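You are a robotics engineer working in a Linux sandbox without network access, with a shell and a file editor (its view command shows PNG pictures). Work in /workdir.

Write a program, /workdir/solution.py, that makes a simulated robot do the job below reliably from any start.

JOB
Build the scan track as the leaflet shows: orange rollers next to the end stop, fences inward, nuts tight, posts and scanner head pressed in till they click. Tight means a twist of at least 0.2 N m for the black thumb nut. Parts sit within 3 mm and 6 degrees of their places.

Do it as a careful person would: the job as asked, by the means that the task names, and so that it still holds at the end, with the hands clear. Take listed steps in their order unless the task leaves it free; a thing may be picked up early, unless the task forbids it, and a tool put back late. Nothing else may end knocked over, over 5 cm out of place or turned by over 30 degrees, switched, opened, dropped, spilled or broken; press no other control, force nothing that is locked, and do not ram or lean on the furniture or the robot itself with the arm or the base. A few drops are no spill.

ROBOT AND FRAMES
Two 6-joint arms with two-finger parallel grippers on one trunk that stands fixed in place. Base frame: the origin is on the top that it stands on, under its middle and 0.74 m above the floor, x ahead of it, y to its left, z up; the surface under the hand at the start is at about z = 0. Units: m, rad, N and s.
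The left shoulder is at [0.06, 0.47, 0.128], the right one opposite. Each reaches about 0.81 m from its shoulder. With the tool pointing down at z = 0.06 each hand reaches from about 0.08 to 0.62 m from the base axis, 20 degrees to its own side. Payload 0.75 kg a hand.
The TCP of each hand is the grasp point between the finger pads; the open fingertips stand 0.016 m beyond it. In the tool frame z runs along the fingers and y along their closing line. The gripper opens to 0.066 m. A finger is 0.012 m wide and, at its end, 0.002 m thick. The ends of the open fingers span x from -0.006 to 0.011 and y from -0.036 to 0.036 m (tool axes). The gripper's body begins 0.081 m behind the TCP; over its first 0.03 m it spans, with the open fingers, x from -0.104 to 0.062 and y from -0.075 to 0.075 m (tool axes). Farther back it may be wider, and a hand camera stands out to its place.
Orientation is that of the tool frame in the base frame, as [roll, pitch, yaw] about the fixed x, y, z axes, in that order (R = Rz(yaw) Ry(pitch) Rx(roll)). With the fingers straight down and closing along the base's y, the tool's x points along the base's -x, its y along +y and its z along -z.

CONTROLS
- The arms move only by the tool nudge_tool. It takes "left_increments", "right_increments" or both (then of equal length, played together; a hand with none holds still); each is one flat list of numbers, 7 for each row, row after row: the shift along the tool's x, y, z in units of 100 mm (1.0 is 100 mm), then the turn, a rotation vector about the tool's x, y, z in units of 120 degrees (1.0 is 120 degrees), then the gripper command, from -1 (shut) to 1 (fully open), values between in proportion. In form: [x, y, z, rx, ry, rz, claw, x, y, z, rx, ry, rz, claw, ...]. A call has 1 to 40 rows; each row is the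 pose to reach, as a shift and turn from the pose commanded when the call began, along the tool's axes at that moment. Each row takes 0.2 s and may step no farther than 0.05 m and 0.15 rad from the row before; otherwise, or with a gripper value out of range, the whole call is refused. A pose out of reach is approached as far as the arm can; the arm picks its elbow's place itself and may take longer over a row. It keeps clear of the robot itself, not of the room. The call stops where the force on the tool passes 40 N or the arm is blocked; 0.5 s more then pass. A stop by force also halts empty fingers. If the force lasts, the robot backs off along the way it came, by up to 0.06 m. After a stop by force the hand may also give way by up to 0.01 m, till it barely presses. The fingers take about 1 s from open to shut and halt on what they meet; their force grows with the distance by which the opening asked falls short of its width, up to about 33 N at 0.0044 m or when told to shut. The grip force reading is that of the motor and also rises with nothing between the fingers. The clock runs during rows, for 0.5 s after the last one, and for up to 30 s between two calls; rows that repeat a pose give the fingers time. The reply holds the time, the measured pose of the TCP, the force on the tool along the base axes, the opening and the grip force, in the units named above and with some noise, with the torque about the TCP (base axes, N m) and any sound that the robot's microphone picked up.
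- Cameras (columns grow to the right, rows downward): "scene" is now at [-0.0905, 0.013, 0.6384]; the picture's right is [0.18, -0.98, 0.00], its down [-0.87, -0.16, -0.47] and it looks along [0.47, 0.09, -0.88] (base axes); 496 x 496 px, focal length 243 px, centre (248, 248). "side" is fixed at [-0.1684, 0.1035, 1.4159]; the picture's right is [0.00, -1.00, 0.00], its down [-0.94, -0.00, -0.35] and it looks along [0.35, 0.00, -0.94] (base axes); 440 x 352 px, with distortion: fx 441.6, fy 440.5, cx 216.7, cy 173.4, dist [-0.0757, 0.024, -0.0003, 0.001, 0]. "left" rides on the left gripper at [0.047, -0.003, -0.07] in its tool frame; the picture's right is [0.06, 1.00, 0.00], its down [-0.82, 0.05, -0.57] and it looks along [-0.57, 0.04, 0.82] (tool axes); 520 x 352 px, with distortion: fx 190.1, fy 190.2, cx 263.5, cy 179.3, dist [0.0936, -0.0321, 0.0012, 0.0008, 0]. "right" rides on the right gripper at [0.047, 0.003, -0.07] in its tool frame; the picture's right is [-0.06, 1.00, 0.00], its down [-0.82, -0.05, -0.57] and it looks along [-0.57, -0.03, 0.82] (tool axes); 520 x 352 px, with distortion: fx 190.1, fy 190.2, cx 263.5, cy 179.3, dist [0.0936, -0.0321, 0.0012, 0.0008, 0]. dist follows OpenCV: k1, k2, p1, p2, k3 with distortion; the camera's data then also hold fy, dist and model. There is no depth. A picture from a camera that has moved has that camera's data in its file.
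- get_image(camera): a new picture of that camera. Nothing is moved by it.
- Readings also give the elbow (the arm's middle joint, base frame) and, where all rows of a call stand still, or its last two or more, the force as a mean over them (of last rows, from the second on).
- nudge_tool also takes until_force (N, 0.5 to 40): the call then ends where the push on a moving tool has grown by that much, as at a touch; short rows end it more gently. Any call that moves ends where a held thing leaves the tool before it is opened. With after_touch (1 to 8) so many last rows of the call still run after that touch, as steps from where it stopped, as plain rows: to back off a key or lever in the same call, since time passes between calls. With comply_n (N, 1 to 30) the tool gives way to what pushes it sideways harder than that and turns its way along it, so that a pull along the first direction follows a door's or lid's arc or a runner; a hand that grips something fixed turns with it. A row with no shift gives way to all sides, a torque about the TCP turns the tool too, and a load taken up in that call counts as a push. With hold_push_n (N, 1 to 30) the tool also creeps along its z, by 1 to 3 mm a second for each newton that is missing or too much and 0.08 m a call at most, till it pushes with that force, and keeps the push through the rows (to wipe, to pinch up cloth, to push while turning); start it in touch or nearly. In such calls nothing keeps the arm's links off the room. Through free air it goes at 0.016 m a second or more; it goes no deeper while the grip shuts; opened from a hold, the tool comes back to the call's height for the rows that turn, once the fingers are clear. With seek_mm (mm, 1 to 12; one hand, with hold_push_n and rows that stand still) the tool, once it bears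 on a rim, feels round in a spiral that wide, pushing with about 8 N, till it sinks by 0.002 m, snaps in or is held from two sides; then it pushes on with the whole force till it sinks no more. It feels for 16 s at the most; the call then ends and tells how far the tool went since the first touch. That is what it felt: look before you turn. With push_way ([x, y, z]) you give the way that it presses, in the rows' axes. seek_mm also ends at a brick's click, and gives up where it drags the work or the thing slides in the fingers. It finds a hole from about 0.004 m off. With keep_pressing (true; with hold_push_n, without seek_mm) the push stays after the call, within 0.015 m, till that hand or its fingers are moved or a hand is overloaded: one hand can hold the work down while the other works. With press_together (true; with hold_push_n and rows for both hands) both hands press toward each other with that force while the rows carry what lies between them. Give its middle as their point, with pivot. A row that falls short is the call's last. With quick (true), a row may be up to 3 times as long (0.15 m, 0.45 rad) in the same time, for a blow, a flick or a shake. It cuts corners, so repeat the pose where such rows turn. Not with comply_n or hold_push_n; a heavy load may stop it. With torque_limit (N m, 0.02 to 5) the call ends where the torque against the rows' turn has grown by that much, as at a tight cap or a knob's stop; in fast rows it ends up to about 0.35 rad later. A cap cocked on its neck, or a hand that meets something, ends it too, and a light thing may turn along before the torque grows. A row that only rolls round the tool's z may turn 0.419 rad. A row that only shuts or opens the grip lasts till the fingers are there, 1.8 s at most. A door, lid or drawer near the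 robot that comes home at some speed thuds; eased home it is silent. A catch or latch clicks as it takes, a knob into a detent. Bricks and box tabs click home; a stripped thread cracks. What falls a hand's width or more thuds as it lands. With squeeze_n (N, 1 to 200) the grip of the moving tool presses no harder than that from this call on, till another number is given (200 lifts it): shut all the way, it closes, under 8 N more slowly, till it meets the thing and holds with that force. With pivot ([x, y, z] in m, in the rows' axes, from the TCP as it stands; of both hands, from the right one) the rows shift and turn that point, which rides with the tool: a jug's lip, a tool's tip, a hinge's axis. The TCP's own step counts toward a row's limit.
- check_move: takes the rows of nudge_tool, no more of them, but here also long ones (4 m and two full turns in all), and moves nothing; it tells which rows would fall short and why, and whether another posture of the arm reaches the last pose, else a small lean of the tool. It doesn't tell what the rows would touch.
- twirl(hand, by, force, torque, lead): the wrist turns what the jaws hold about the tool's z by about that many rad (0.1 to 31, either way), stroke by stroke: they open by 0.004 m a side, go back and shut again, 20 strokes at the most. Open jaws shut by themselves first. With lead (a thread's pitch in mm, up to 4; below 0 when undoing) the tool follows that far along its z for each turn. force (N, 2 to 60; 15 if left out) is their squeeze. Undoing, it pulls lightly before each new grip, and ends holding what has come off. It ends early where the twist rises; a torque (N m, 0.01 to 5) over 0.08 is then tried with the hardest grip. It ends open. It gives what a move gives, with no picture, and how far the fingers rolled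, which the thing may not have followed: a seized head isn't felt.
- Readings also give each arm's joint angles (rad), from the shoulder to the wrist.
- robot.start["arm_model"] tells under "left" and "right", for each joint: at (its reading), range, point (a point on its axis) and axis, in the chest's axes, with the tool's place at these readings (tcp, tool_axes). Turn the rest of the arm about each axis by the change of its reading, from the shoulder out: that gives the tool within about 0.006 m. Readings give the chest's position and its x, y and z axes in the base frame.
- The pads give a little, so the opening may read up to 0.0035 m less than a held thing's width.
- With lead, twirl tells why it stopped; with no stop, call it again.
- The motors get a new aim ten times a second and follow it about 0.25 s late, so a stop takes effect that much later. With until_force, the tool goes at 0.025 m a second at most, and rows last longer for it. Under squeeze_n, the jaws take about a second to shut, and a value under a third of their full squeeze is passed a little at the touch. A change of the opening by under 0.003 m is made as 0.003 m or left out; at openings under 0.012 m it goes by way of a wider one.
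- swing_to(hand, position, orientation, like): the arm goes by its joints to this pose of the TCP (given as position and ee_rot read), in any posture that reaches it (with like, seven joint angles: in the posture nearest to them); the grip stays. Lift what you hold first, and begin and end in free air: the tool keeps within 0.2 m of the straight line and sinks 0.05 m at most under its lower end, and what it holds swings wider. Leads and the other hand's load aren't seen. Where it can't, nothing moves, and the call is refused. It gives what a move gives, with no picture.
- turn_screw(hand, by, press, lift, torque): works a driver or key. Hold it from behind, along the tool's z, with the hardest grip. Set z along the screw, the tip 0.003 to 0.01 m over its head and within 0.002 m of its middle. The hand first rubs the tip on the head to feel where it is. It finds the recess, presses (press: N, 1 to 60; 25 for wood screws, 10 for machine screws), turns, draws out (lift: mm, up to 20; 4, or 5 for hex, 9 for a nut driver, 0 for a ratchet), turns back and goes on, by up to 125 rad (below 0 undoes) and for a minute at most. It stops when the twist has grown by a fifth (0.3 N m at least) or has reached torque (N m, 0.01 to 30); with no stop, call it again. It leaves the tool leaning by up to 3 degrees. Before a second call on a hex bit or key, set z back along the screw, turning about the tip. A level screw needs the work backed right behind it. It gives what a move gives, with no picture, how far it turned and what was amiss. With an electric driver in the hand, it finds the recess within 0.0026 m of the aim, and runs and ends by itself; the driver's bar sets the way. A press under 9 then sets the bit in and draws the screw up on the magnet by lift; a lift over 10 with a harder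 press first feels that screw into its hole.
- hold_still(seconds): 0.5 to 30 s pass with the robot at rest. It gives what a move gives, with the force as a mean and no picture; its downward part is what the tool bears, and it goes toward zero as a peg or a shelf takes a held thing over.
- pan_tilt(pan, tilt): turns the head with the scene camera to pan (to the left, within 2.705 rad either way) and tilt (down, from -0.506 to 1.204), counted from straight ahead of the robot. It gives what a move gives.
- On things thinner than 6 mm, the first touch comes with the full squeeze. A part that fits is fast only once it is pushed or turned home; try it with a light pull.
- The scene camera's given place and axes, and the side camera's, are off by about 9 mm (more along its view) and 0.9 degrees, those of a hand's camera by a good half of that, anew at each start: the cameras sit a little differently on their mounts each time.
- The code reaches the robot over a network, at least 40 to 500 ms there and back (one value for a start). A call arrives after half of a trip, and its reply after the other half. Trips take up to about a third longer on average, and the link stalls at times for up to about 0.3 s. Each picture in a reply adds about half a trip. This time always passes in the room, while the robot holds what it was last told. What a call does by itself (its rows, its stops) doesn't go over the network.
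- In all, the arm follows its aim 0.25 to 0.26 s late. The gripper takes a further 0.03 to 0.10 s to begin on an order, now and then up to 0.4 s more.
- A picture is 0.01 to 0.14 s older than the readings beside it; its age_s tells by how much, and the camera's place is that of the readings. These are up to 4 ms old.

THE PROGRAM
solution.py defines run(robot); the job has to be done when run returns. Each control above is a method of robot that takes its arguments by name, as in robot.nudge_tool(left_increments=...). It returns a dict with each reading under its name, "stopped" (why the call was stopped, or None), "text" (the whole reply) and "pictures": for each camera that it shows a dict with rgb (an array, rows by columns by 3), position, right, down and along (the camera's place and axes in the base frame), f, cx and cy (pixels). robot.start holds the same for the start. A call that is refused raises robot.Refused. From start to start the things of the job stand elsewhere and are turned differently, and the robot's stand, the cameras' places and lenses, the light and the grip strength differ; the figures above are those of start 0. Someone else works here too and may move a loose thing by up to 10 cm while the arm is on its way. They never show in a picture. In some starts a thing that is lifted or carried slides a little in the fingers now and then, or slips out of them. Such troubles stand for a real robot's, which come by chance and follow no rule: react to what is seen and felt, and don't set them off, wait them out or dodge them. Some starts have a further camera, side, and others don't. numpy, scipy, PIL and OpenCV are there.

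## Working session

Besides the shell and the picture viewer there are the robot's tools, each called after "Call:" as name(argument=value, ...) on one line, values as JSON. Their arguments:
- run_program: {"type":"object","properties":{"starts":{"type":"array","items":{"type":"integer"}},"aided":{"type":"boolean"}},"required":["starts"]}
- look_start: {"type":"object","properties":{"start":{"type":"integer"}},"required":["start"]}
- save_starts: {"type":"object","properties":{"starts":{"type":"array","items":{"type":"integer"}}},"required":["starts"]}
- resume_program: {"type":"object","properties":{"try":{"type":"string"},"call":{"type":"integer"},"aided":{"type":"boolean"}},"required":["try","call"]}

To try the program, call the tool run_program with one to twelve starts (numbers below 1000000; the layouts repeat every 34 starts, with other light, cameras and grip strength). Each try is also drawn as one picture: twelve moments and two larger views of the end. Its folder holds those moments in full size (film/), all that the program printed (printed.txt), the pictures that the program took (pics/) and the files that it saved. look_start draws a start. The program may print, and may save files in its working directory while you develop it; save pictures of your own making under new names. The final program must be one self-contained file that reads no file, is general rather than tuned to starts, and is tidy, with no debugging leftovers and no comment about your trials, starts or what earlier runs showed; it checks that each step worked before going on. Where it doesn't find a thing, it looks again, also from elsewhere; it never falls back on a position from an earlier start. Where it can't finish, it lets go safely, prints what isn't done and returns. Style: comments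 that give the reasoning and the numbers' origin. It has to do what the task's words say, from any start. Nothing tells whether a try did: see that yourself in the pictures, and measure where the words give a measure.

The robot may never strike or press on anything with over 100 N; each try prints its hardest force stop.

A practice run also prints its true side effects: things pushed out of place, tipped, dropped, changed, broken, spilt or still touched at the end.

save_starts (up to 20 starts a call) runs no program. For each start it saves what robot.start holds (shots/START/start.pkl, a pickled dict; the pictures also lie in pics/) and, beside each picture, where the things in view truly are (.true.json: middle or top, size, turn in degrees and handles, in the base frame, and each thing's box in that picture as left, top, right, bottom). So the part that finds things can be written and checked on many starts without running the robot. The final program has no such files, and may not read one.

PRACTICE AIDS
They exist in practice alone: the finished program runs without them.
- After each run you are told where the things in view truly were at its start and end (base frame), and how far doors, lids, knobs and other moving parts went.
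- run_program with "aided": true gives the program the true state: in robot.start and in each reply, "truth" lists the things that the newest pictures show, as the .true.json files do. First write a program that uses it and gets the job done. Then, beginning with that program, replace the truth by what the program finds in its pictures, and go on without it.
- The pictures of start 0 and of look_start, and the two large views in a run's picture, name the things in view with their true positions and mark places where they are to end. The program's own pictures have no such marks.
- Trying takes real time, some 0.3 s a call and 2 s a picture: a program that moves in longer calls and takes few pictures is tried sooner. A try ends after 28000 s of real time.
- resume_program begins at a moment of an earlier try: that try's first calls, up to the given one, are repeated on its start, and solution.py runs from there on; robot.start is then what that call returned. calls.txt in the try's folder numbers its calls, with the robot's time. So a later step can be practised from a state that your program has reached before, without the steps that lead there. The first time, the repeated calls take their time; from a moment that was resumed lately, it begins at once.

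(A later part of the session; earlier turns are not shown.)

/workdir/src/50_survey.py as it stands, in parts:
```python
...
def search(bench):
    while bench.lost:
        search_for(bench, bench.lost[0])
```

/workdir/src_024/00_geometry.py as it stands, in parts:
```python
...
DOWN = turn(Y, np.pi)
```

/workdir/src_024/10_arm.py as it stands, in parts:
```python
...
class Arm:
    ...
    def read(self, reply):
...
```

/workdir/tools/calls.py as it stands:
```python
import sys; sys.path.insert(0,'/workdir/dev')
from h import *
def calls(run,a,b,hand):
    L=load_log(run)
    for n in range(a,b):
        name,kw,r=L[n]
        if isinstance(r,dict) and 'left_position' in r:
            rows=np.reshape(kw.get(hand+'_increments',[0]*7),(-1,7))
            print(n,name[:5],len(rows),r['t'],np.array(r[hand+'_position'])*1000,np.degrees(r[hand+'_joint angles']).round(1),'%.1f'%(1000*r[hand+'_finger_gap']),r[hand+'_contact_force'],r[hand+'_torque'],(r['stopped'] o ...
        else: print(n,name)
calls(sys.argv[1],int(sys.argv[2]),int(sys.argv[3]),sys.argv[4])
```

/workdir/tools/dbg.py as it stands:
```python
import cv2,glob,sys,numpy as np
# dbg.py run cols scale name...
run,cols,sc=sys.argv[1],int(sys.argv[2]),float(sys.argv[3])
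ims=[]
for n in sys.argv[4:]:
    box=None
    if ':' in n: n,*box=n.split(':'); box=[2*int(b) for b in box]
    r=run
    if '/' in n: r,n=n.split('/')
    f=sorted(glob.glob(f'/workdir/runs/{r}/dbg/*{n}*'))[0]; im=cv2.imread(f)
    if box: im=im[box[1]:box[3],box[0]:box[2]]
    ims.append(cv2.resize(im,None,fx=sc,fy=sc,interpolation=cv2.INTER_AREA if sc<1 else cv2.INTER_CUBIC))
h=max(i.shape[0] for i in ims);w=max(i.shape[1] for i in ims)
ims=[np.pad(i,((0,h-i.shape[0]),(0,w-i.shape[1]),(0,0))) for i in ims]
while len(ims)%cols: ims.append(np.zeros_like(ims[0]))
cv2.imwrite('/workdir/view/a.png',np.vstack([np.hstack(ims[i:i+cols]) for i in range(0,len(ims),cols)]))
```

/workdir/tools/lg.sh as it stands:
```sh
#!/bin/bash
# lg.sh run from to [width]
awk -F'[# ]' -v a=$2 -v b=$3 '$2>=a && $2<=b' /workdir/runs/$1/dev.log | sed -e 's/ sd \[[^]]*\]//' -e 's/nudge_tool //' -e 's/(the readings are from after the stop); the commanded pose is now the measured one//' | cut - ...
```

View /workdir/view/a.png

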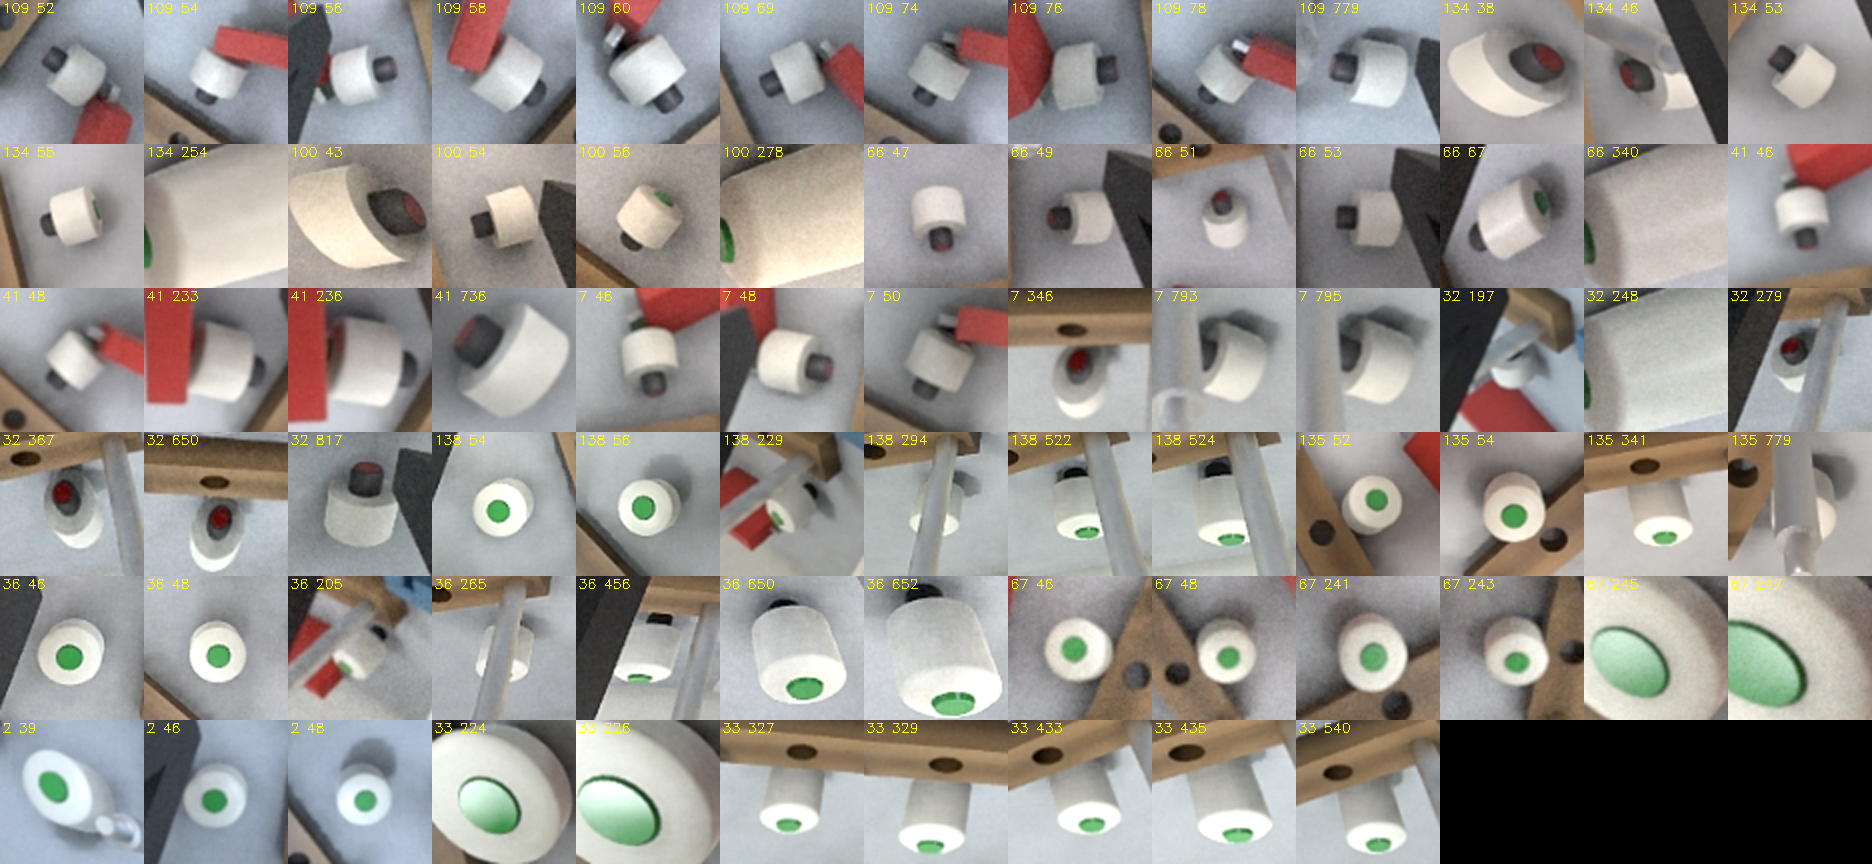

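```bash
cd /workdir && grep -n "TROUBLE\|PLAN\|RESULT\|CHECK\|STOPPED\|heard" runs/024_start138/dev.log | tail -24 | cut -c1-200
```

```text
681:#840 CHECKPOINT post real 2001 s
682:#840 PLAN post right cost 0.5 final True (473.0 -438.4 104.8|yaw -179.7 tilt 170.0) (438.8 -48.0 117.0|yaw -128.3 tilt 170.1)
709:#867 RESULT post [-0.4 0.5 1.4|0.3 0.1 -0.0]
710:#867 PLAN post right cost 1.3 final False (438.0 -48.7 169.5|yaw -128.3 tilt 164.9) None
723:#881 TEXT nudge_tool heard: snap
725:#885 CHECKPOINT beam real 2089 s
726:#885 PLAN beam right cost 0.6 final True (416.6 -554.4 16.6|yaw 173.8 tilt 170.0) (334.1 -32.6 165.2|yaw -8.2 tilt 170.2)
766:#931 RESULT beam [-0.5 1.1 -0.4|0.1 -0.0 -0.1]
767:#931 CHECKPOINT scanner head real 2169 s
768:#931 PLAN scanner head right cost 0.5 final True (551.8 -351.0 35.7|yaw -63.5 tilt 170.0) (333.5 -33.5 189.2|yaw -143.3 tilt 170.2)
929:#1089 TROUBLE the scanner head is not where it was
935:#1096 TROUBLE no hand can reach the scanner head as needed
938:#1101 PLAN scanner head left cost 19.4 final True (383.0 42.5 83.5|yaw -116.6 tilt 149.2) (345.6 -17.0 198.2|yaw -36.4 tilt 110.7)
946:#1113 TROUBLE no clear way for the left arm
977:#1131 PLAN scanner head left cost 12.0 final True (500.0 97.2 25.2|yaw -90.0 tilt 135.0) (346.8 -17.8 200.4|yaw 143.6 tilt 135.7)
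1017:#1159 TEXT nudge_tool heard: thud
1022:#1162 TROUBLE the scanner head is not where it was
1027:#1167 PLAN scanner head right cost 26.5 final True (341.3 -66.9 61.8|yaw -97.9 tilt 140.0) (351.8 -25.7 197.1|yaw 95.6 tilt 99.5)
1029:#1169 PLAN scanner head right cost 33.6 final False (340.6 -68.6 64.1|yaw 82.8 tilt 145.2) (141.5 -210.3 26.9|yaw -60.0 tilt 170.0)
1050:#1195 PLAN scanner head right cost 10.1 final True (136.7 -205.3 25.8|yaw -59.9 tilt 140.0) (346.4 -19.4 200.0|yaw 172.9 tilt 130.6)
1083:#1222 TEXT nudge_tool heard: thud
1088:#1225 TROUBLE the scanner head is not where it was
1144:#1278 TROUBLE the scanner head was not found
1201:#1336 TROUBLE the scanner head was not found
```

```bash
cd /workdir && tools/lg.sh 024_start138 885 1090 150 | grep -v "fit frame" | cut -c1-150 | head -150
```

```text
#885 CHECKPOINT beam real 2089 s
#885 PLAN beam right cost 0.6 final True (416.6 -554.4 16.6|yaw 173.8 tilt 170.0) (334.1 -32.6 165.2|yaw -8.2 tilt 170.2)
#887   fit beam (415.9 -553.3 -0.6|yaw 173.6 tilt 0.2) moved [0.8 -1.0 0.8|0.0 -0.1 -0.2] score 0.67 [0.74 0.67 0.73] col 0.57
#889   fit beam (416.3 -553.1 -0.5|yaw 173.6 tilt 0.1) moved [-0.4 -0.2 0.0|-0.0 0.0 0.0] score 0.66 [0.67 0.66 0.72] col 0.52
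#890   pick 24 [ 1.18 -0.63  0.68] [ 0.8 -0.1  0.8]
#891   pick 10 [-0.07  0.07  1.15] [0.6 0.1 1.7]
#892   pick 0 [-0.34  0.26 -0.05] [0.8 0.  0.9]
#893   closed 31.6 33.4 [0.3 0.3 0.4|0.2 0.2 0.1] [ 0.39 -0.64  3.11]
#894   lifted 31.6 [ 0.  -0.4 -3. ]
#897   fit beam (331.6 -33.7 174.1|yaw 171.7 tilt 1.7) moved [0.5 0.8 0.4|0.2 -0.3 -0.2] score 0.53 [0.53 0.72 0.57] col 0.46
#898   down 25.0 [-1.76 -0.9  22.43] [2.7 6.4 0.9]
#900   down 20.0 [-0.68 -0.02 19.44] [3.3 5.5 0.1]
#901   down 16.0 [ 0.16  0.42 18.35] [ 3.   5.7 -0.7]
#902   down 12.0 [ 0.68  1.   15.86] [3.3 5.2 1.7]
#903   down 8.0 [ 0.55  1.05 14.98] [2.4 4.5 4.3]
#904   down 4.0 [ 0.58  1.01 14.88] [-3.7 -4.9 10.5]
#906   fit beam (333.9 -32.5 168.1|yaw 171.8 tilt 0.2) moved [-0.0 0.0 -0.1|0.1 0.4 -0.0] score 0.54 [0.54 0.72 0.68] col 0.49
#907   down 25.0 [-1.06 -1.47 22.17] [-3.  -5.8 -3.2]
#910   down 20.0 [ 0.93  0.67 19.06] [-2.9 -4.9 -3.6]
#911   down 16.0 [ 0.75  1.99 16.08] [3.3 6.1 0.5]
#912   down 12.0 [ 0.55  1.83 15.62] [2.8 5.7 1.6]
#913   down 8.0 [ 0.63  1.61 15.21] [ 0.2  1.8 11. ]
#915   fit beam (334.6 -30.8 172.1|yaw 172.0 tilt 0.6) moved [-0.1 -0.0 0.0|-0.0 0.2 0.0] score 0.53 [0.53 0.72 0.64] col 0.50
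#916   down 25.0 [-1.56  0.41 24.21] [-2.8 -4.7 -2.4]
#918   down 20.0 [ 0.87  0.15 20.11] [-0.3  1.  -0.3]
#919   down 16.0 [-0.03 -1.45 14.19] [4.  6.2 0.8]
#920   down 12.0 [-0.67 -1.03 10.29] [-1.8 -3.2 -1. ]
#921   down 8.0 [-0.58 -0.96  7.19] [0.  0.2 0. ]
#922   down 4.0 [-0.46 -0.75  2.78] [ 0.5 -0.2  1.2]
#923   down 0.0 [-0.01 -0.47 -0.11] [1.7 4.8 1.2]
#924   down -4.0 [ 0.   -0.51 -0.01] [2.5 3.5 3.9]
#925   down -8.0 [ 0.1  -0.4   0.02] [-0.4  0.  12.2]
#926   fit beam (334.0 -31.7 146.7|yaw 171.6 tilt 0.7) moved [0.1 -0.1 -0.2|-0.0 -0.2 0.0] score 0.52 [0.52 0.67 0.6 ] col 0.49
#926   misfit 1.2 -0.0
#931   fit beam (333.8 -31.8 146.4|yaw -8.4 tilt 0.2) moved [-0.5 1.1 -0.4|0.1 -0.0 -0.1] score 0.70 [0.7  0.7  0.61] col 0.67
#931   misfit 1.3 -0.4
#931 RESULT beam [-0.5 1.1 -0.4|0.1 -0.0 -0.1]
#931 CHECKPOINT scanner head real 2169 s
#931 PLAN scanner head right cost 0.5 final True (551.8 -351.0 35.7|yaw -63.5 tilt 170.0) (333.5 -33.5 189.2|yaw -143.3 tilt 170.2)
#933   fit scanner head (551.8 -349.8 13.5|yaw 86.5 tilt 0.2) moved [0.3 -0.4 1.8|0.2 -0.2 0.0] score 0.48 [0.48 0.58 0.54] col 0.88
#935   fit scanner head (551.9 -349.8 14.2|yaw 86.5 tilt 0.6) moved [0.0 -0.0 0.7|0.2 -0.3 0.0] score 0.48 [0.48 0.57 0.51] col 0.82
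#936   pick 24 [ 0.7  -0.15  1.15] [-0.7 -0.2  1.5]
#937   pick 10 [0.67 0.47 1.  ] [ 1.4 -0.3  1.6]
#938   pick 0 [-0.76 -0.99 -1.98] [ 1.5 -0.4  0.8]
#939   closed 40.5 32.8 [-0.3 1.5 2.3|-0.2 -0.2 -0.4] [-0.97 -0.38  2.28]
#940   lifted 40.5 [ 0.8  0.2 -2.4]
#942   fit beam (334.1 -31.3 146.3|yaw -8.3 tilt 0.2) moved [-0.0 1.6 -0.8|0.1 0.0 -0.1] score 0.53 [0.53 0.58 0.57] col 0.21
#942   fit scanner head (335.4 -33.9 198.1|yaw 36.7 tilt 0.4) moved [-0.2 0.7 2.2|-0.2 -0.6 0.0] score 0.52 [0.52 0.64 0.48] col 0.46
#943   down 25.0 [-0.92 -1.03 25.97] [3.8 6.4 0.9]
#944   down 20.0 [-0.33 -0.86 18.02] [-2.9 -5.1 -3.3]
#945   down 16.0 [ 1.2   1.86 15.76] [ 2.2  3.4 -1.1]
#946   down 12.0 [ 1.34  2.   12.57] [2.9 5.8 2.1]
#947   down 8.0 [ 0.36  1.13 10.52] [3.7 3.5 2.2]
#948   down 4.0 [ 0.34  1.17 10.52] [-2.2 -4.4  7. ]
#949   down 0.0 [ 0.35  1.   10.23] [-2.1 -2.7 12.2]
#950   fit beam (335.1 -31.1 145.9|yaw -8.4 tilt 0.2) moved [1.0 0.2 -0.6|-0.1 -0.0 -0.1] score 0.42 [0.42 0.59 0.53] col 0.21
#950   fit scanner head (335.1 -30.2 175.1|yaw 36.6 tilt 0.8) moved [0.0 -0.0 -0.0|-0.0 -0.0 -0.0] score 0.59 [0.59 0.7  0.6 ] col 0.45
#950   misfit 0.9 10.7
#952   fit beam (335.2 -25.4 152.0|yaw -9.1 tilt 0.4) moved [-0.5 6.0 6.0|-0.0 0.2 -0.8] score 0.29 [0.4  0.29 0.36] col 0.28
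#952   fit scanner head (334.6 -30.4 190.1|yaw 36.5 tilt 0.7) moved [0.1 0.1 -0.2|0.1 0.1 0.0] score 0.59 [0.59 0.71 0.58] col 0.45
#953   down 25.0 [ 1.07 -0.24 23.58] [-4.  -5.4 -4.1]
#956   down 20.0 [-0.32 -0.31 20.07] [ 1.7  3.9 -1.3]
#957   down 16.0 [ 0.24  0.33 17.52] [3.9 6.2 3.9]
#958   down 12.0 [ 0.41  1.68 16.23] [ 0.1 -2.3  6.1]
#959   down 8.0 [ 0.29  3.8  13.58] [ 0.2  1.7 11.9]
#961   fit beam (335.5 -20.9 152.4|yaw -9.1 tilt 0.4) moved [-0.6 4.7 0.3|-0.1 -0.0 0.0] score 0.20 [0.2  0.27 0.19] col 0.25
#961   fit scanner head (336.0 -22.3 197.2|yaw 35.9 tilt 0.8) moved [-0.0 -0.0 0.2|-0.0 -0.1 -0.0] score 0.58 [0.58 0.67 0.57] col 0.42
#962   down 25.0 [-0.11  0.93 24.24] [-0.1 -0.2 -0.7]
#965   down 20.0 [ 1.4  -0.33 22.42] [-2.5 -4.9 -3.7]
#966   down 16.0 [ 0.12  1.35 14.97] [4.  6.  1.1]
#967   down 12.0 [ 0.33  0.67 13.99] [3.9 6.  2.1]
#968   down 8.0 [ 0.41  0.68 13.91] [2.1 2.1 8.7]
#969   down 4.0 [ 0.31  0.68 13.91] [ 0.7 -1.6  7.3]
#971   fit beam (338.5 -24.7 152.5|yaw -8.6 tilt 0.5) moved [3.0 1.2 0.5|0.3 0.0 0.6] score 0.37 [0.37 0.43 0.26] col 0.18
#971   fit scanner head (333.7 -25.2 194.1|yaw 35.7 tilt 0.7) moved [0.0 0.0 -0.1|0.0 0.2 0.0] score 0.56 [0.56 0.68 0.53] col 0.45
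#972   down 25.0 [-0.27 -1.84 24.41] [-3.8 -4.7 -3.9]
#975   down 20.0 [-0.59  0.46 19.23] [4.7 6.7 1. ]
#976   down 16.0 [-0.8   0.56 18.43] [4.2 4.8 0.2]
#977   down 12.0 [-1.09  0.03 13.52] [3.4 5.5 1. ]
#978   down 8.0 [-1.21 -0.11 13.66] [4.3 5.6 2. ]
#979   down 4.0 [-1.08  0.06 13.58] [-1.1  1.8 10.6]
#981   fit beam (342.5 -25.9 152.8|yaw -8.4 tilt 0.7) moved [4.0 -0.4 0.3|0.3 0.0 0.2] score 0.29 [0.29 0.44 0.25] col 0.19
#981   fit scanner head (337.4 -27.6 200.6|yaw 36.5 tilt 0.7) moved [-0.0 -0.0 0.1|-0.0 -0.1 -0.0] score 0.58 [0.58 0.67 0.59] col 0.46
#982   down 25.0 [-1.72 -0.91 25.79] [-3.1 -4.6 -4.6]
#983   down 20.0 [-0.2   0.03 19.5 ] [ 0.8 -0.4  0.4]
#984   down 16.0 [ 0.16 -0.25 15.6 ] [ 3.9  6.  -0.5]
#985   down 12.0 [ 0.41 -0.   13.31] [4.8 5.5 1.2]
#986   down 8.0 [ 0.42 -0.21 13.35] [3.7 4.5 3.4]
#987   down 4.0 [ 0.57  0.12 13.28] [-1.  -2.5  7. ]
#989   fit beam (344.6 -21.8 153.3|yaw -8.5 tilt 0.7) moved [1.3 4.2 0.4|0.0 0.0 -0.1] score 0.20 [0.2  0.25 0.19] col 0.20
#989   fit scanner head (344.6 -24.2 199.2|yaw 36.2 tilt 1.7) moved [0.0 0.0 -0.0|0.0 0.0 0.0] score 0.58 [0.58 0.68 0.6 ] col 0.44
#990   down 25.0 [-2.74  0.59 21.92] [-1.5 -3.3 -1.1]
#992   down 20.0 [ 0.85 -0.15 19.97] [3.5 6.4 0.7]
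#993   down 16.0 [-0.18 -0.09 15.28] [3.5 6.1 0.2]
#994   down 12.0 [-0.63 -0.23 13.38] [ 2.2  3.  -0.9]
#995   down 8.0 [-0.65 -0.34 13.12] [3.5 4.8 1.7]
#996   down 4.0 [-0.58 -0.14 13.04] [-0.9  0.8 11.5]
#998   fit beam (345.9 -21.0 154.1|yaw -7.8 tilt 0.7) moved [2.7 5.4 1.2|-0.0 0.0 0.6] score 0.31 [0.45 0.31 0.24] col 0.30
#998   fit scanner head (340.7 -25.7 201.5|yaw 36.9 tilt 1.8) moved [-0.0 -0.0 0.0|0.0 0.0 0.0] score 0.58 [0.58 0.68 0.6 ] col 0.44
#999   down 25.0 [ 1.7  -1.96 27.49] [-5.1 -5.7 -4.4]
#1001   down 20.0 [-0.73 -0.21 18.77] [-2.2 -5.2 -3.8]
#1002   down 16.0 [-1.15 -0.5  19.31] [3.1 6.6 0.5]
#1003   down 12.0 [-0.16  0.07 11.6 ] [1.8 2.5 4.1]
#1004   down 8.0 [ 0.33  0.7  11.53] [-0.8 -0.1  5.1]
#1005   down 4.0 [ 0.43  0.9  11.33] [-0.3  0.4 10.1]
#1007   fit beam (348.8 -14.2 155.6|yaw -7.5 tilt 0.7) moved [1.9 7.0 1.4|-0.1 0.0 0.2] score 0.21 [0.21 0.26 0.18] col 0.26
#1007   fit scanner head (349.3 -20.0 205.2|yaw 37.4 tilt 1.6) moved [0.0 0.0 -0.0|0.0 0.1 0.0] score 0.57 [0.57 0.67 0.58] col 0.44
#1008   down 25.0 [ 0.    0.56 23.6 ] [-2.7 -5.  -4.2]
#1010   down 20.0 [-0.6  -0.05 19.64] [-0.9 -1.3 -2.1]
#1011   down 16.0 [-1.12 -0.35 16.34] [4.1 6.9 1.2]
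#1012   down 12.0 [-0.7   0.53 15.16] [ 2.2  5.7 -0.5]
#1013   down 8.0 [-0.56  0.37 11.06] [3.4 6.2 2.3]
#1014   down 4.0 [-0.67  0.21 11.19] [3.3 4.3 4.5]
#1015   down 0.0 [-0.32  0.64 11.03] [-0.1  1.3 10.8]
#1017   fit beam (347.6 -21.7 154.2|yaw -7.9 tilt 0.7) moved [1.5 -0.5 0.1|0.0 0.0 -0.1] score 0.13 [0.13 0.24 0.14] col -0.03
#1017   fit scanner head (347.3 -16.3 206.8|yaw 37.1 tilt 2.0) moved [-0.0 0.0 -0.0|0.0 0.2 0.0] score 0.57 [0.57 0.67 0.57] col 0.44
#1018   down 25.0 [-0.86  2.31 26.15] [3.5 7.  1.3]
#1021   down 20.0 [-1.52 -3.04 15.78] [-1.4 -2.7 -2.2]
#1022   down 16.0 [ 0.88  0.91 16.75] [ 0.8  1.  -0.4]
#1023   down 12.0 [ 1.32  1.19 15.96] [3.4 3.3 0.2]
#1024   down 8.0 [ 1.29  1.73 11.3 ] [3.5 5.8 1.4]
#1025   down 4.0 [ 1.18  1.57 11.43] [2.6 3.3 4.5]
#1026   down 0.0 [ 1.    1.34 11.37] [ 0.8 -0.3  9.6]
#1028   fit beam (346.3 -15.1 154.7|yaw -7.6 tilt 0.7) moved [-0.5 5.7 0.6|-0.0 0.0 0.2] score 0.20 [0.2  0.25 0.18] col 0.25
#1028   fit scanner head (346.5 -21.6 203.4|yaw 37.1 tilt 2.7) moved [-0.0 -0.0 0.0|0.0 -0.0 -0.0] score 0.57 [0.57 0.67 0.57] col 0.45
#1029   down 25.0 [ 0.55  1.97 28.02] [-3.8 -5.9 -4.1]
#1031   down 20.0 [ 0.01  0.28 20.6 ] [3.9 7.4 0.3]
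#1032   down 16.0 [-0.07  0.01 15.5 ] [4.1 6.6 0.7]
#1033   down 12.0 [ 0.64  0.28 10.99] [-2.1 -3.8  0. ]
#1034   down 8.0 [ 0.65  0.39 11.02] [3.3 5.8 1.2]
#1035   down 4.0 [ 0.59  0.26 11.06] [3.9 5.  4.5]
#1036   down 0.0 [ 0.67  0.38 10.99] [-0.5 -1.5  9.8]
#1038   fit beam (348.8 -17.4 154.7|yaw -7.3 tilt 0.7) moved [2.1 3.6 0.6|-0.1 0.0 0.4] score 0.21 [0.21 0.21 0.17] col 0.19
#1038   fit scanner head (348.6 -19.9 200.6|yaw 37.4 tilt 1.8) moved [-0.0 -0.0 0.0|0.0 0.1 -0.0] score 0.57 [0.57 0.66 0.58] col 0.46
#1039   down 25.0 [ 0.46  0.55 24.53] [-3.3 -6.5 -3.9]
#1042   down 20.0 [-0.57  0.05 20.21] [-2.8 -5.4 -4.3]
#1043   down 16.0 [-0.4   0.13 14.11] [4.5 6.4 0.3]
#1044   down 12.0 [ 0.86  0.44 12.1 ] [4.  5.2 0.2]
#1045   down 8.0 [ 0.32  0.28 11.23] [3.8 5.5 1.9]
#1046   down 4.0 [ 0.02  0.56 11.25] [3.3 5.6 4.4]
#1047   down 0.0 [ 0.01  0.5  11.28] [1.8 2.7 7.7]
#1049   fit beam (345.3 -17.3 154.2|yaw -7.5 tilt 0.6) moved [-1.2 3.5 0.0|-0.1 -0.0 0.3] score 0.21 [0.23 0.21 0.18] col 0.14
#1049   fit scanner head (344.8 -19.8 201.1|yaw 37.3 tilt 1.5) moved [0.0 -0.0 -0.0|-0.0 -0.0 -0.0] score 0.58 [0.58 0.67 0.6 ] col 0.45
#1050   down 25.0 [ 0.32 -0.12 25.9 ] [-2.1 -4.5 -2.8]
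#1051   down 20.0 [-0.2   0.48 18.8 ] [4.5 7.2 0.1]
#1052   down 16.0 [ 0.84 -0.35 15.78] [3.7 6.9 1.1]
#1053   down 12.0 [ 0.04  0.47 12.12] [3.9 7.2 0.8]
#1054   down 8.0 [ 0.17  0.04 11.55] [3.7 6.7 1.8]
#1055   down 4.0 [ 0.42  0.22 11.47] [-1.5  0.4  9. ]
#1056   down 0.0 [ 0.46  0.5  11.37] [-0.6  0.7 13. ]
```

```bash
cd /workdir && cat > dev/t_ins.py <<'E'
import re,sys,glob
# last 'down' line of each lowering of a kind, with what followed
kind=sys.argv[1]
for run in sorted(sum([glob.glob(f'runs/{p}*/dev.log') for p in sys.argv[2:]],[])):
    L=open(run).read().splitlines(); on=False; out=[]; seq=[]
    for l in L:
        if ' PLAN ' in l or 'SET DOWN' in l or 'CHECKPOINT' in l:
            if seq: out.append(seq[-1]); seq=[]
            on=('PLAN '+kind) in l and 'final True' in l
            if on: out.append('| tilt %.0f:'%(180-float(re.findall(r'tilt ([\d.]+)',l)[-1])))
        if not on: continue
        m=re.search(r'down (\S+) \[(.*?)\] \[(.*?)\]',l)
        if m:
            v=[float(x) for x in m[2].split()]; f=[float(x) for x in m[3].split()]
            if float(m[1])>24 and seq: out.append(seq[-1]); seq=[]
            seq.append('%.1f(%.0fN)'%(v[2],f[2]))
        m=re.search(r'misfit (\S+) (\S+)',l)
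        if m:
            if seq: out.append(seq[-1]); seq=[]
            out.append('[%s]'%m[2])
        if 'snap' in l: out.append('snap')
    print(run.split('/')[1],' '.join(out)[:230])
E
python3 dev/t_ins.py "scanner head" 018 020 021 022 023 024
```

```text
018_start12 
018_start14 | tilt 10: 6.9(10N) [7.1] [6.3]
018_start24 | tilt 50: 10.7(11N) [7.3] [6.5]
018_start27 | tilt 10:
018_start30 | tilt 25: | tilt 30: 7.5(10N) [7.3] [6.3]
018_start32 | tilt 5:
018_start33 | tilt 35: | tilt 35: 6.5(11N) [7.0] [7.6]
018_start35 | tilt 35: 7.1(14N) [6.5] [6.4]
018_start4 | tilt 15: 6.6(12N) [6.9] [7.4]
018_start65 | tilt 30: 6.5(10N) [7.0] [5.5]
018_start7 | tilt 15:
018_start87 | tilt 35: | tilt 40: 7.2(10N) [7.0] [6.3]
020_start2 
020_start27 
020_start7 
021_start34 | tilt 45: 13.4(11N) 5.6(10N) [5.1] [4.4]
021_start36 | tilt 10: 3.6(10N) [3.6] [2.6]
021_start41 | tilt 70: 12.2(6N) 13.7(5N) 12.2(7N) 11.6(10N) 13.7(7N) 11.7(9N) 13.8(10N) 13.9(6N) 8.6(5N) [9.7] [8.9]
021_start46 | tilt 10: 2.8(12N) [2.9] [1.0]
021_start58 
021_start6 | tilt 30: 2.5(7N) [2.6] [3.7]
021_start61 | tilt 10: 4.6(10N) [5.0] [5.0]
021_start66 | tilt 45: | tilt 50:
021_start67 | tilt 35: 9.5(7N) [9.1] [9.4]
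021_start69 | tilt 35: 2.9(9N) [2.5] [2.6]
021_start84 | tilt 50: 2.6(10N) [3.0] [2.9]
021_start99 | tilt 30: 5.4(10N) [6.2] [5.7]
022_start100 | tilt 80: 4.1(8N) [3.8] [3.8]
022_start11 | tilt 30: 8.2(3N) [7.7] [7.0]
022_start13 | tilt 15: 11.7(12N) 2.3(11N) [2.4] [2.2]
022_start15 | tilt 10: 5.2(12N) [5.7] [5.5]
022_start17 | tilt 10: 2.8(13N) [2.8] [2.6]
022_start18 | tilt 5: 2.7(14N) [2.7] [2.0]
022_start20 | tilt 20: 11.6(12N) 3.5(11N) [3.6] [3.9]
022_start21 | tilt 10: 3.5(12N) [4.2] [3.9]
022_start22 | tilt 20: 2.7(8N) [3.6] [3.8]
022_start25 | tilt 40: 2.4(7N) [2.4] [3.4]
022_start28 | tilt 5: 2.3(14N) [2.8] [2.1]
022_start29 | tilt 30: 4.2(10N) [4.7] [4.5]
023_start103 
023_start104 
023_start105 | tilt 20: 8.4(6N) [8.4] [7.6]
023_start107 
023_start110 | tilt 0: 3.1(11N) [3.0] [2.5]
023_start111 
023_start112 | tilt 40: | tilt 45: 3.1(9N) [2.3] [1.8]
023_start114 
023_start116 | tilt 10:
023_start118 
023_start121 
023_start125 | tilt 0: | tilt 45: 12.5(10N) 4.2(12N) [3.9] [3.1]
024_start109 | tilt 45: 2.0(10N) [2.7] [3.2] | tilt 11: 4.7(11N) [3.5] [3.3]
024_start110 
024_start126 | tilt 50: 3.2(11N) [3.2] [3.9]
024_start128 | tilt 25: 4.4(11N) [4.6] [5.6]
024_start132 | tilt 25: 3.3(11N) [4.2] [5.6]
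024_start134 | tilt 80: 8.5(6N) [7.5] [7.1]
024_start135 | tilt 35: 4.0(9N) [4.2] [3.3]
024_start136 | tilt 45: 9.3(4N) [9.9] [7.9]
024_start137 | tilt 35: 2.6(13N) [3.3] [3.7]
024_start138 | tilt 10: 10.2(12N) [10.7] 13.6(12N) 13.9(7N) 13.6(11N) 13.3(7N) 13.0(12N) 11.3(10N) 11.0(11N) 11.4(10N) 11.0(10N) 11.3(8N) 11.4(13N) 10.9(11N) 11.2(13N) 9.6(10N) [5.1] | tilt 69: | tilt 44: -11.1(0N) [-11.9] | tilt 80: | tilt 49
024_start152 | tilt 50: 2.0(9N) [2.0] [3.3]
024_start155 | tilt 40: 2.4(12N) [3.0] [3.4]
```

```bash
cd /workdir && python3 tools/dbg.py 024_start138 3 1 0942_beam 0950_beam 0952_beam 0961_beam 0971_beam 1007_beam; python3 tools/calls.py 024_start138 946 962 right
```

```text
946 nudge 2 1686.5 [337.6 -34.3 198.7] [59.1 27.3  0.  57.2 -4.1 87.6 26.9] 40.5 [2.9, 5.8, 2.1] [-0.07, 0.07, 0.05]  last [0.7  0.03 3.95] [-0.04  0.02  0.  ]
947 nudge 2 1687.6 [336.5 -35.4 196.6] [59.1 26.2  0.  59.4 -4.  85.8 26.9] 40.5 [3.7, 3.5, 2.2] [-0.13, -0.01, 0.02]  last [1.08 0.76 3.96] [-0.27  0.14  0.03]
948 nudge 2 1688.7 [336.5 -35.4 196.6] [59.1 26.2  0.  59.5 -4.  85.7 27.3] 40.5 [-2.2, -4.4, 7.0] [-0.12, 0.07, 0.04]  last [ 1.13  0.02 13.99] [ 0.51  0.98 -0.04]
949 nudge 2 1689.8 [336.5 -35.6 196.3] [59.1 26.1  0.  59.7 -4.  85.5 27.2] 40.5 [-2.1, -2.7, 12.2] [-0.15, 0.16, -0.02]  last [ 0.53 -0.31  3.96] [ 0.01 -0.   -0.41]
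950 get_image
951 nudge 3 1692.0 [336.5 -35.8 211.7] [59.1 26.6  0.  56.  -3.9 88.9 27.1] 40.5 [-3.1, -5.2, -2.8] [0.04, -0.01, -0.02]  last [ -5.98   0.74 -30.07] [-0.42 -0.85  0.22]
952 get_image
953 nudge 2 1694.1 [338.4 -30.7 215.6] [59.3 28.8  0.  51.5 -4.2 91.8 27.7] 40.5 [-4.0, -5.4, -4.1] [0.02, 0.01, 0.03]  last [-3.04  4.73 -2.28] [0.77 0.58 0.9 ]
954 nudge 2 1695.2 [336.6 -29.3 215.8] [59.4 28.8  0.  51.5 -4.  91.7 28. ] 40.5 [1.2, 1.5, -1.0] [-0.06, 0.01, 0.04]  last [ 1.91  0.82 -3.22] [-0.81 -0.67  0.01]
955 nudge 2 1696.3 [339.1 -29.8 209.7] [59.2 28.8  0.  52.7 -4.1 90.5 27.8] 40.5 [1.8, 5.2, 0.4] [-0.03, 0.02, -0.05]  last [-3.27 -8.37  3.07] [ 0.59 -0.06  0.27]
956 nudge 2 1697.4 [337.1 -30.7 212.1] [59.4 28.7  0.  52.2 -4.2 91.5 27.9] 40.5 [1.7, 3.9, -1.3] [-0.07, 0.07, 0.0]  last [ 2.71  6.41 -7.01] [-0.19 -0.23 -0.38]
957 nudge 2 1698.5 [337.5 -30.3 209.5] [59.4 28.1  0.  53.8 -4.2 89.8 27.9] 40.5 [3.9, 6.2, 3.9] [-0.05, -0.02, -0.05]  last [ 1.79 -0.36  8.31] [ 0.1   0.24 -0.43]
958 nudge 2 1699.6 [337.6 -29.  208.2] [59.5 28.1  0.  54.1 -4.3 89.2 27.9] 40.5 [0.1, -2.3, 6.1] [-0.18, -0.03, -0.04]  last [ 1.59  1.46 15.62] [ 0.33  1.26 -0.08]
959 nudge 2 1700.7 [337.5 -27.1 205.5] [59.5 28.   0.  54.9 -4.1 88.1 27.9] 40.5 [0.2, 1.7, 11.9] [-0.2, 0.02, -0.09]  last [-2.09 -5.69  4.37] [ 0.12 -0.01  0.67]
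960 nudge 3 1702.0 [337.7 -27.1 218.3] [59.5 28.9  0.  50.8 -4.1 91.6 27.9] 40.5 [-3.1, -6.0, -3.6] [0.03, -0.07, -0.04]  last [ -6.6    2.83 -23.68] [-0.79 -1.45  0.04]
961 get_image
```

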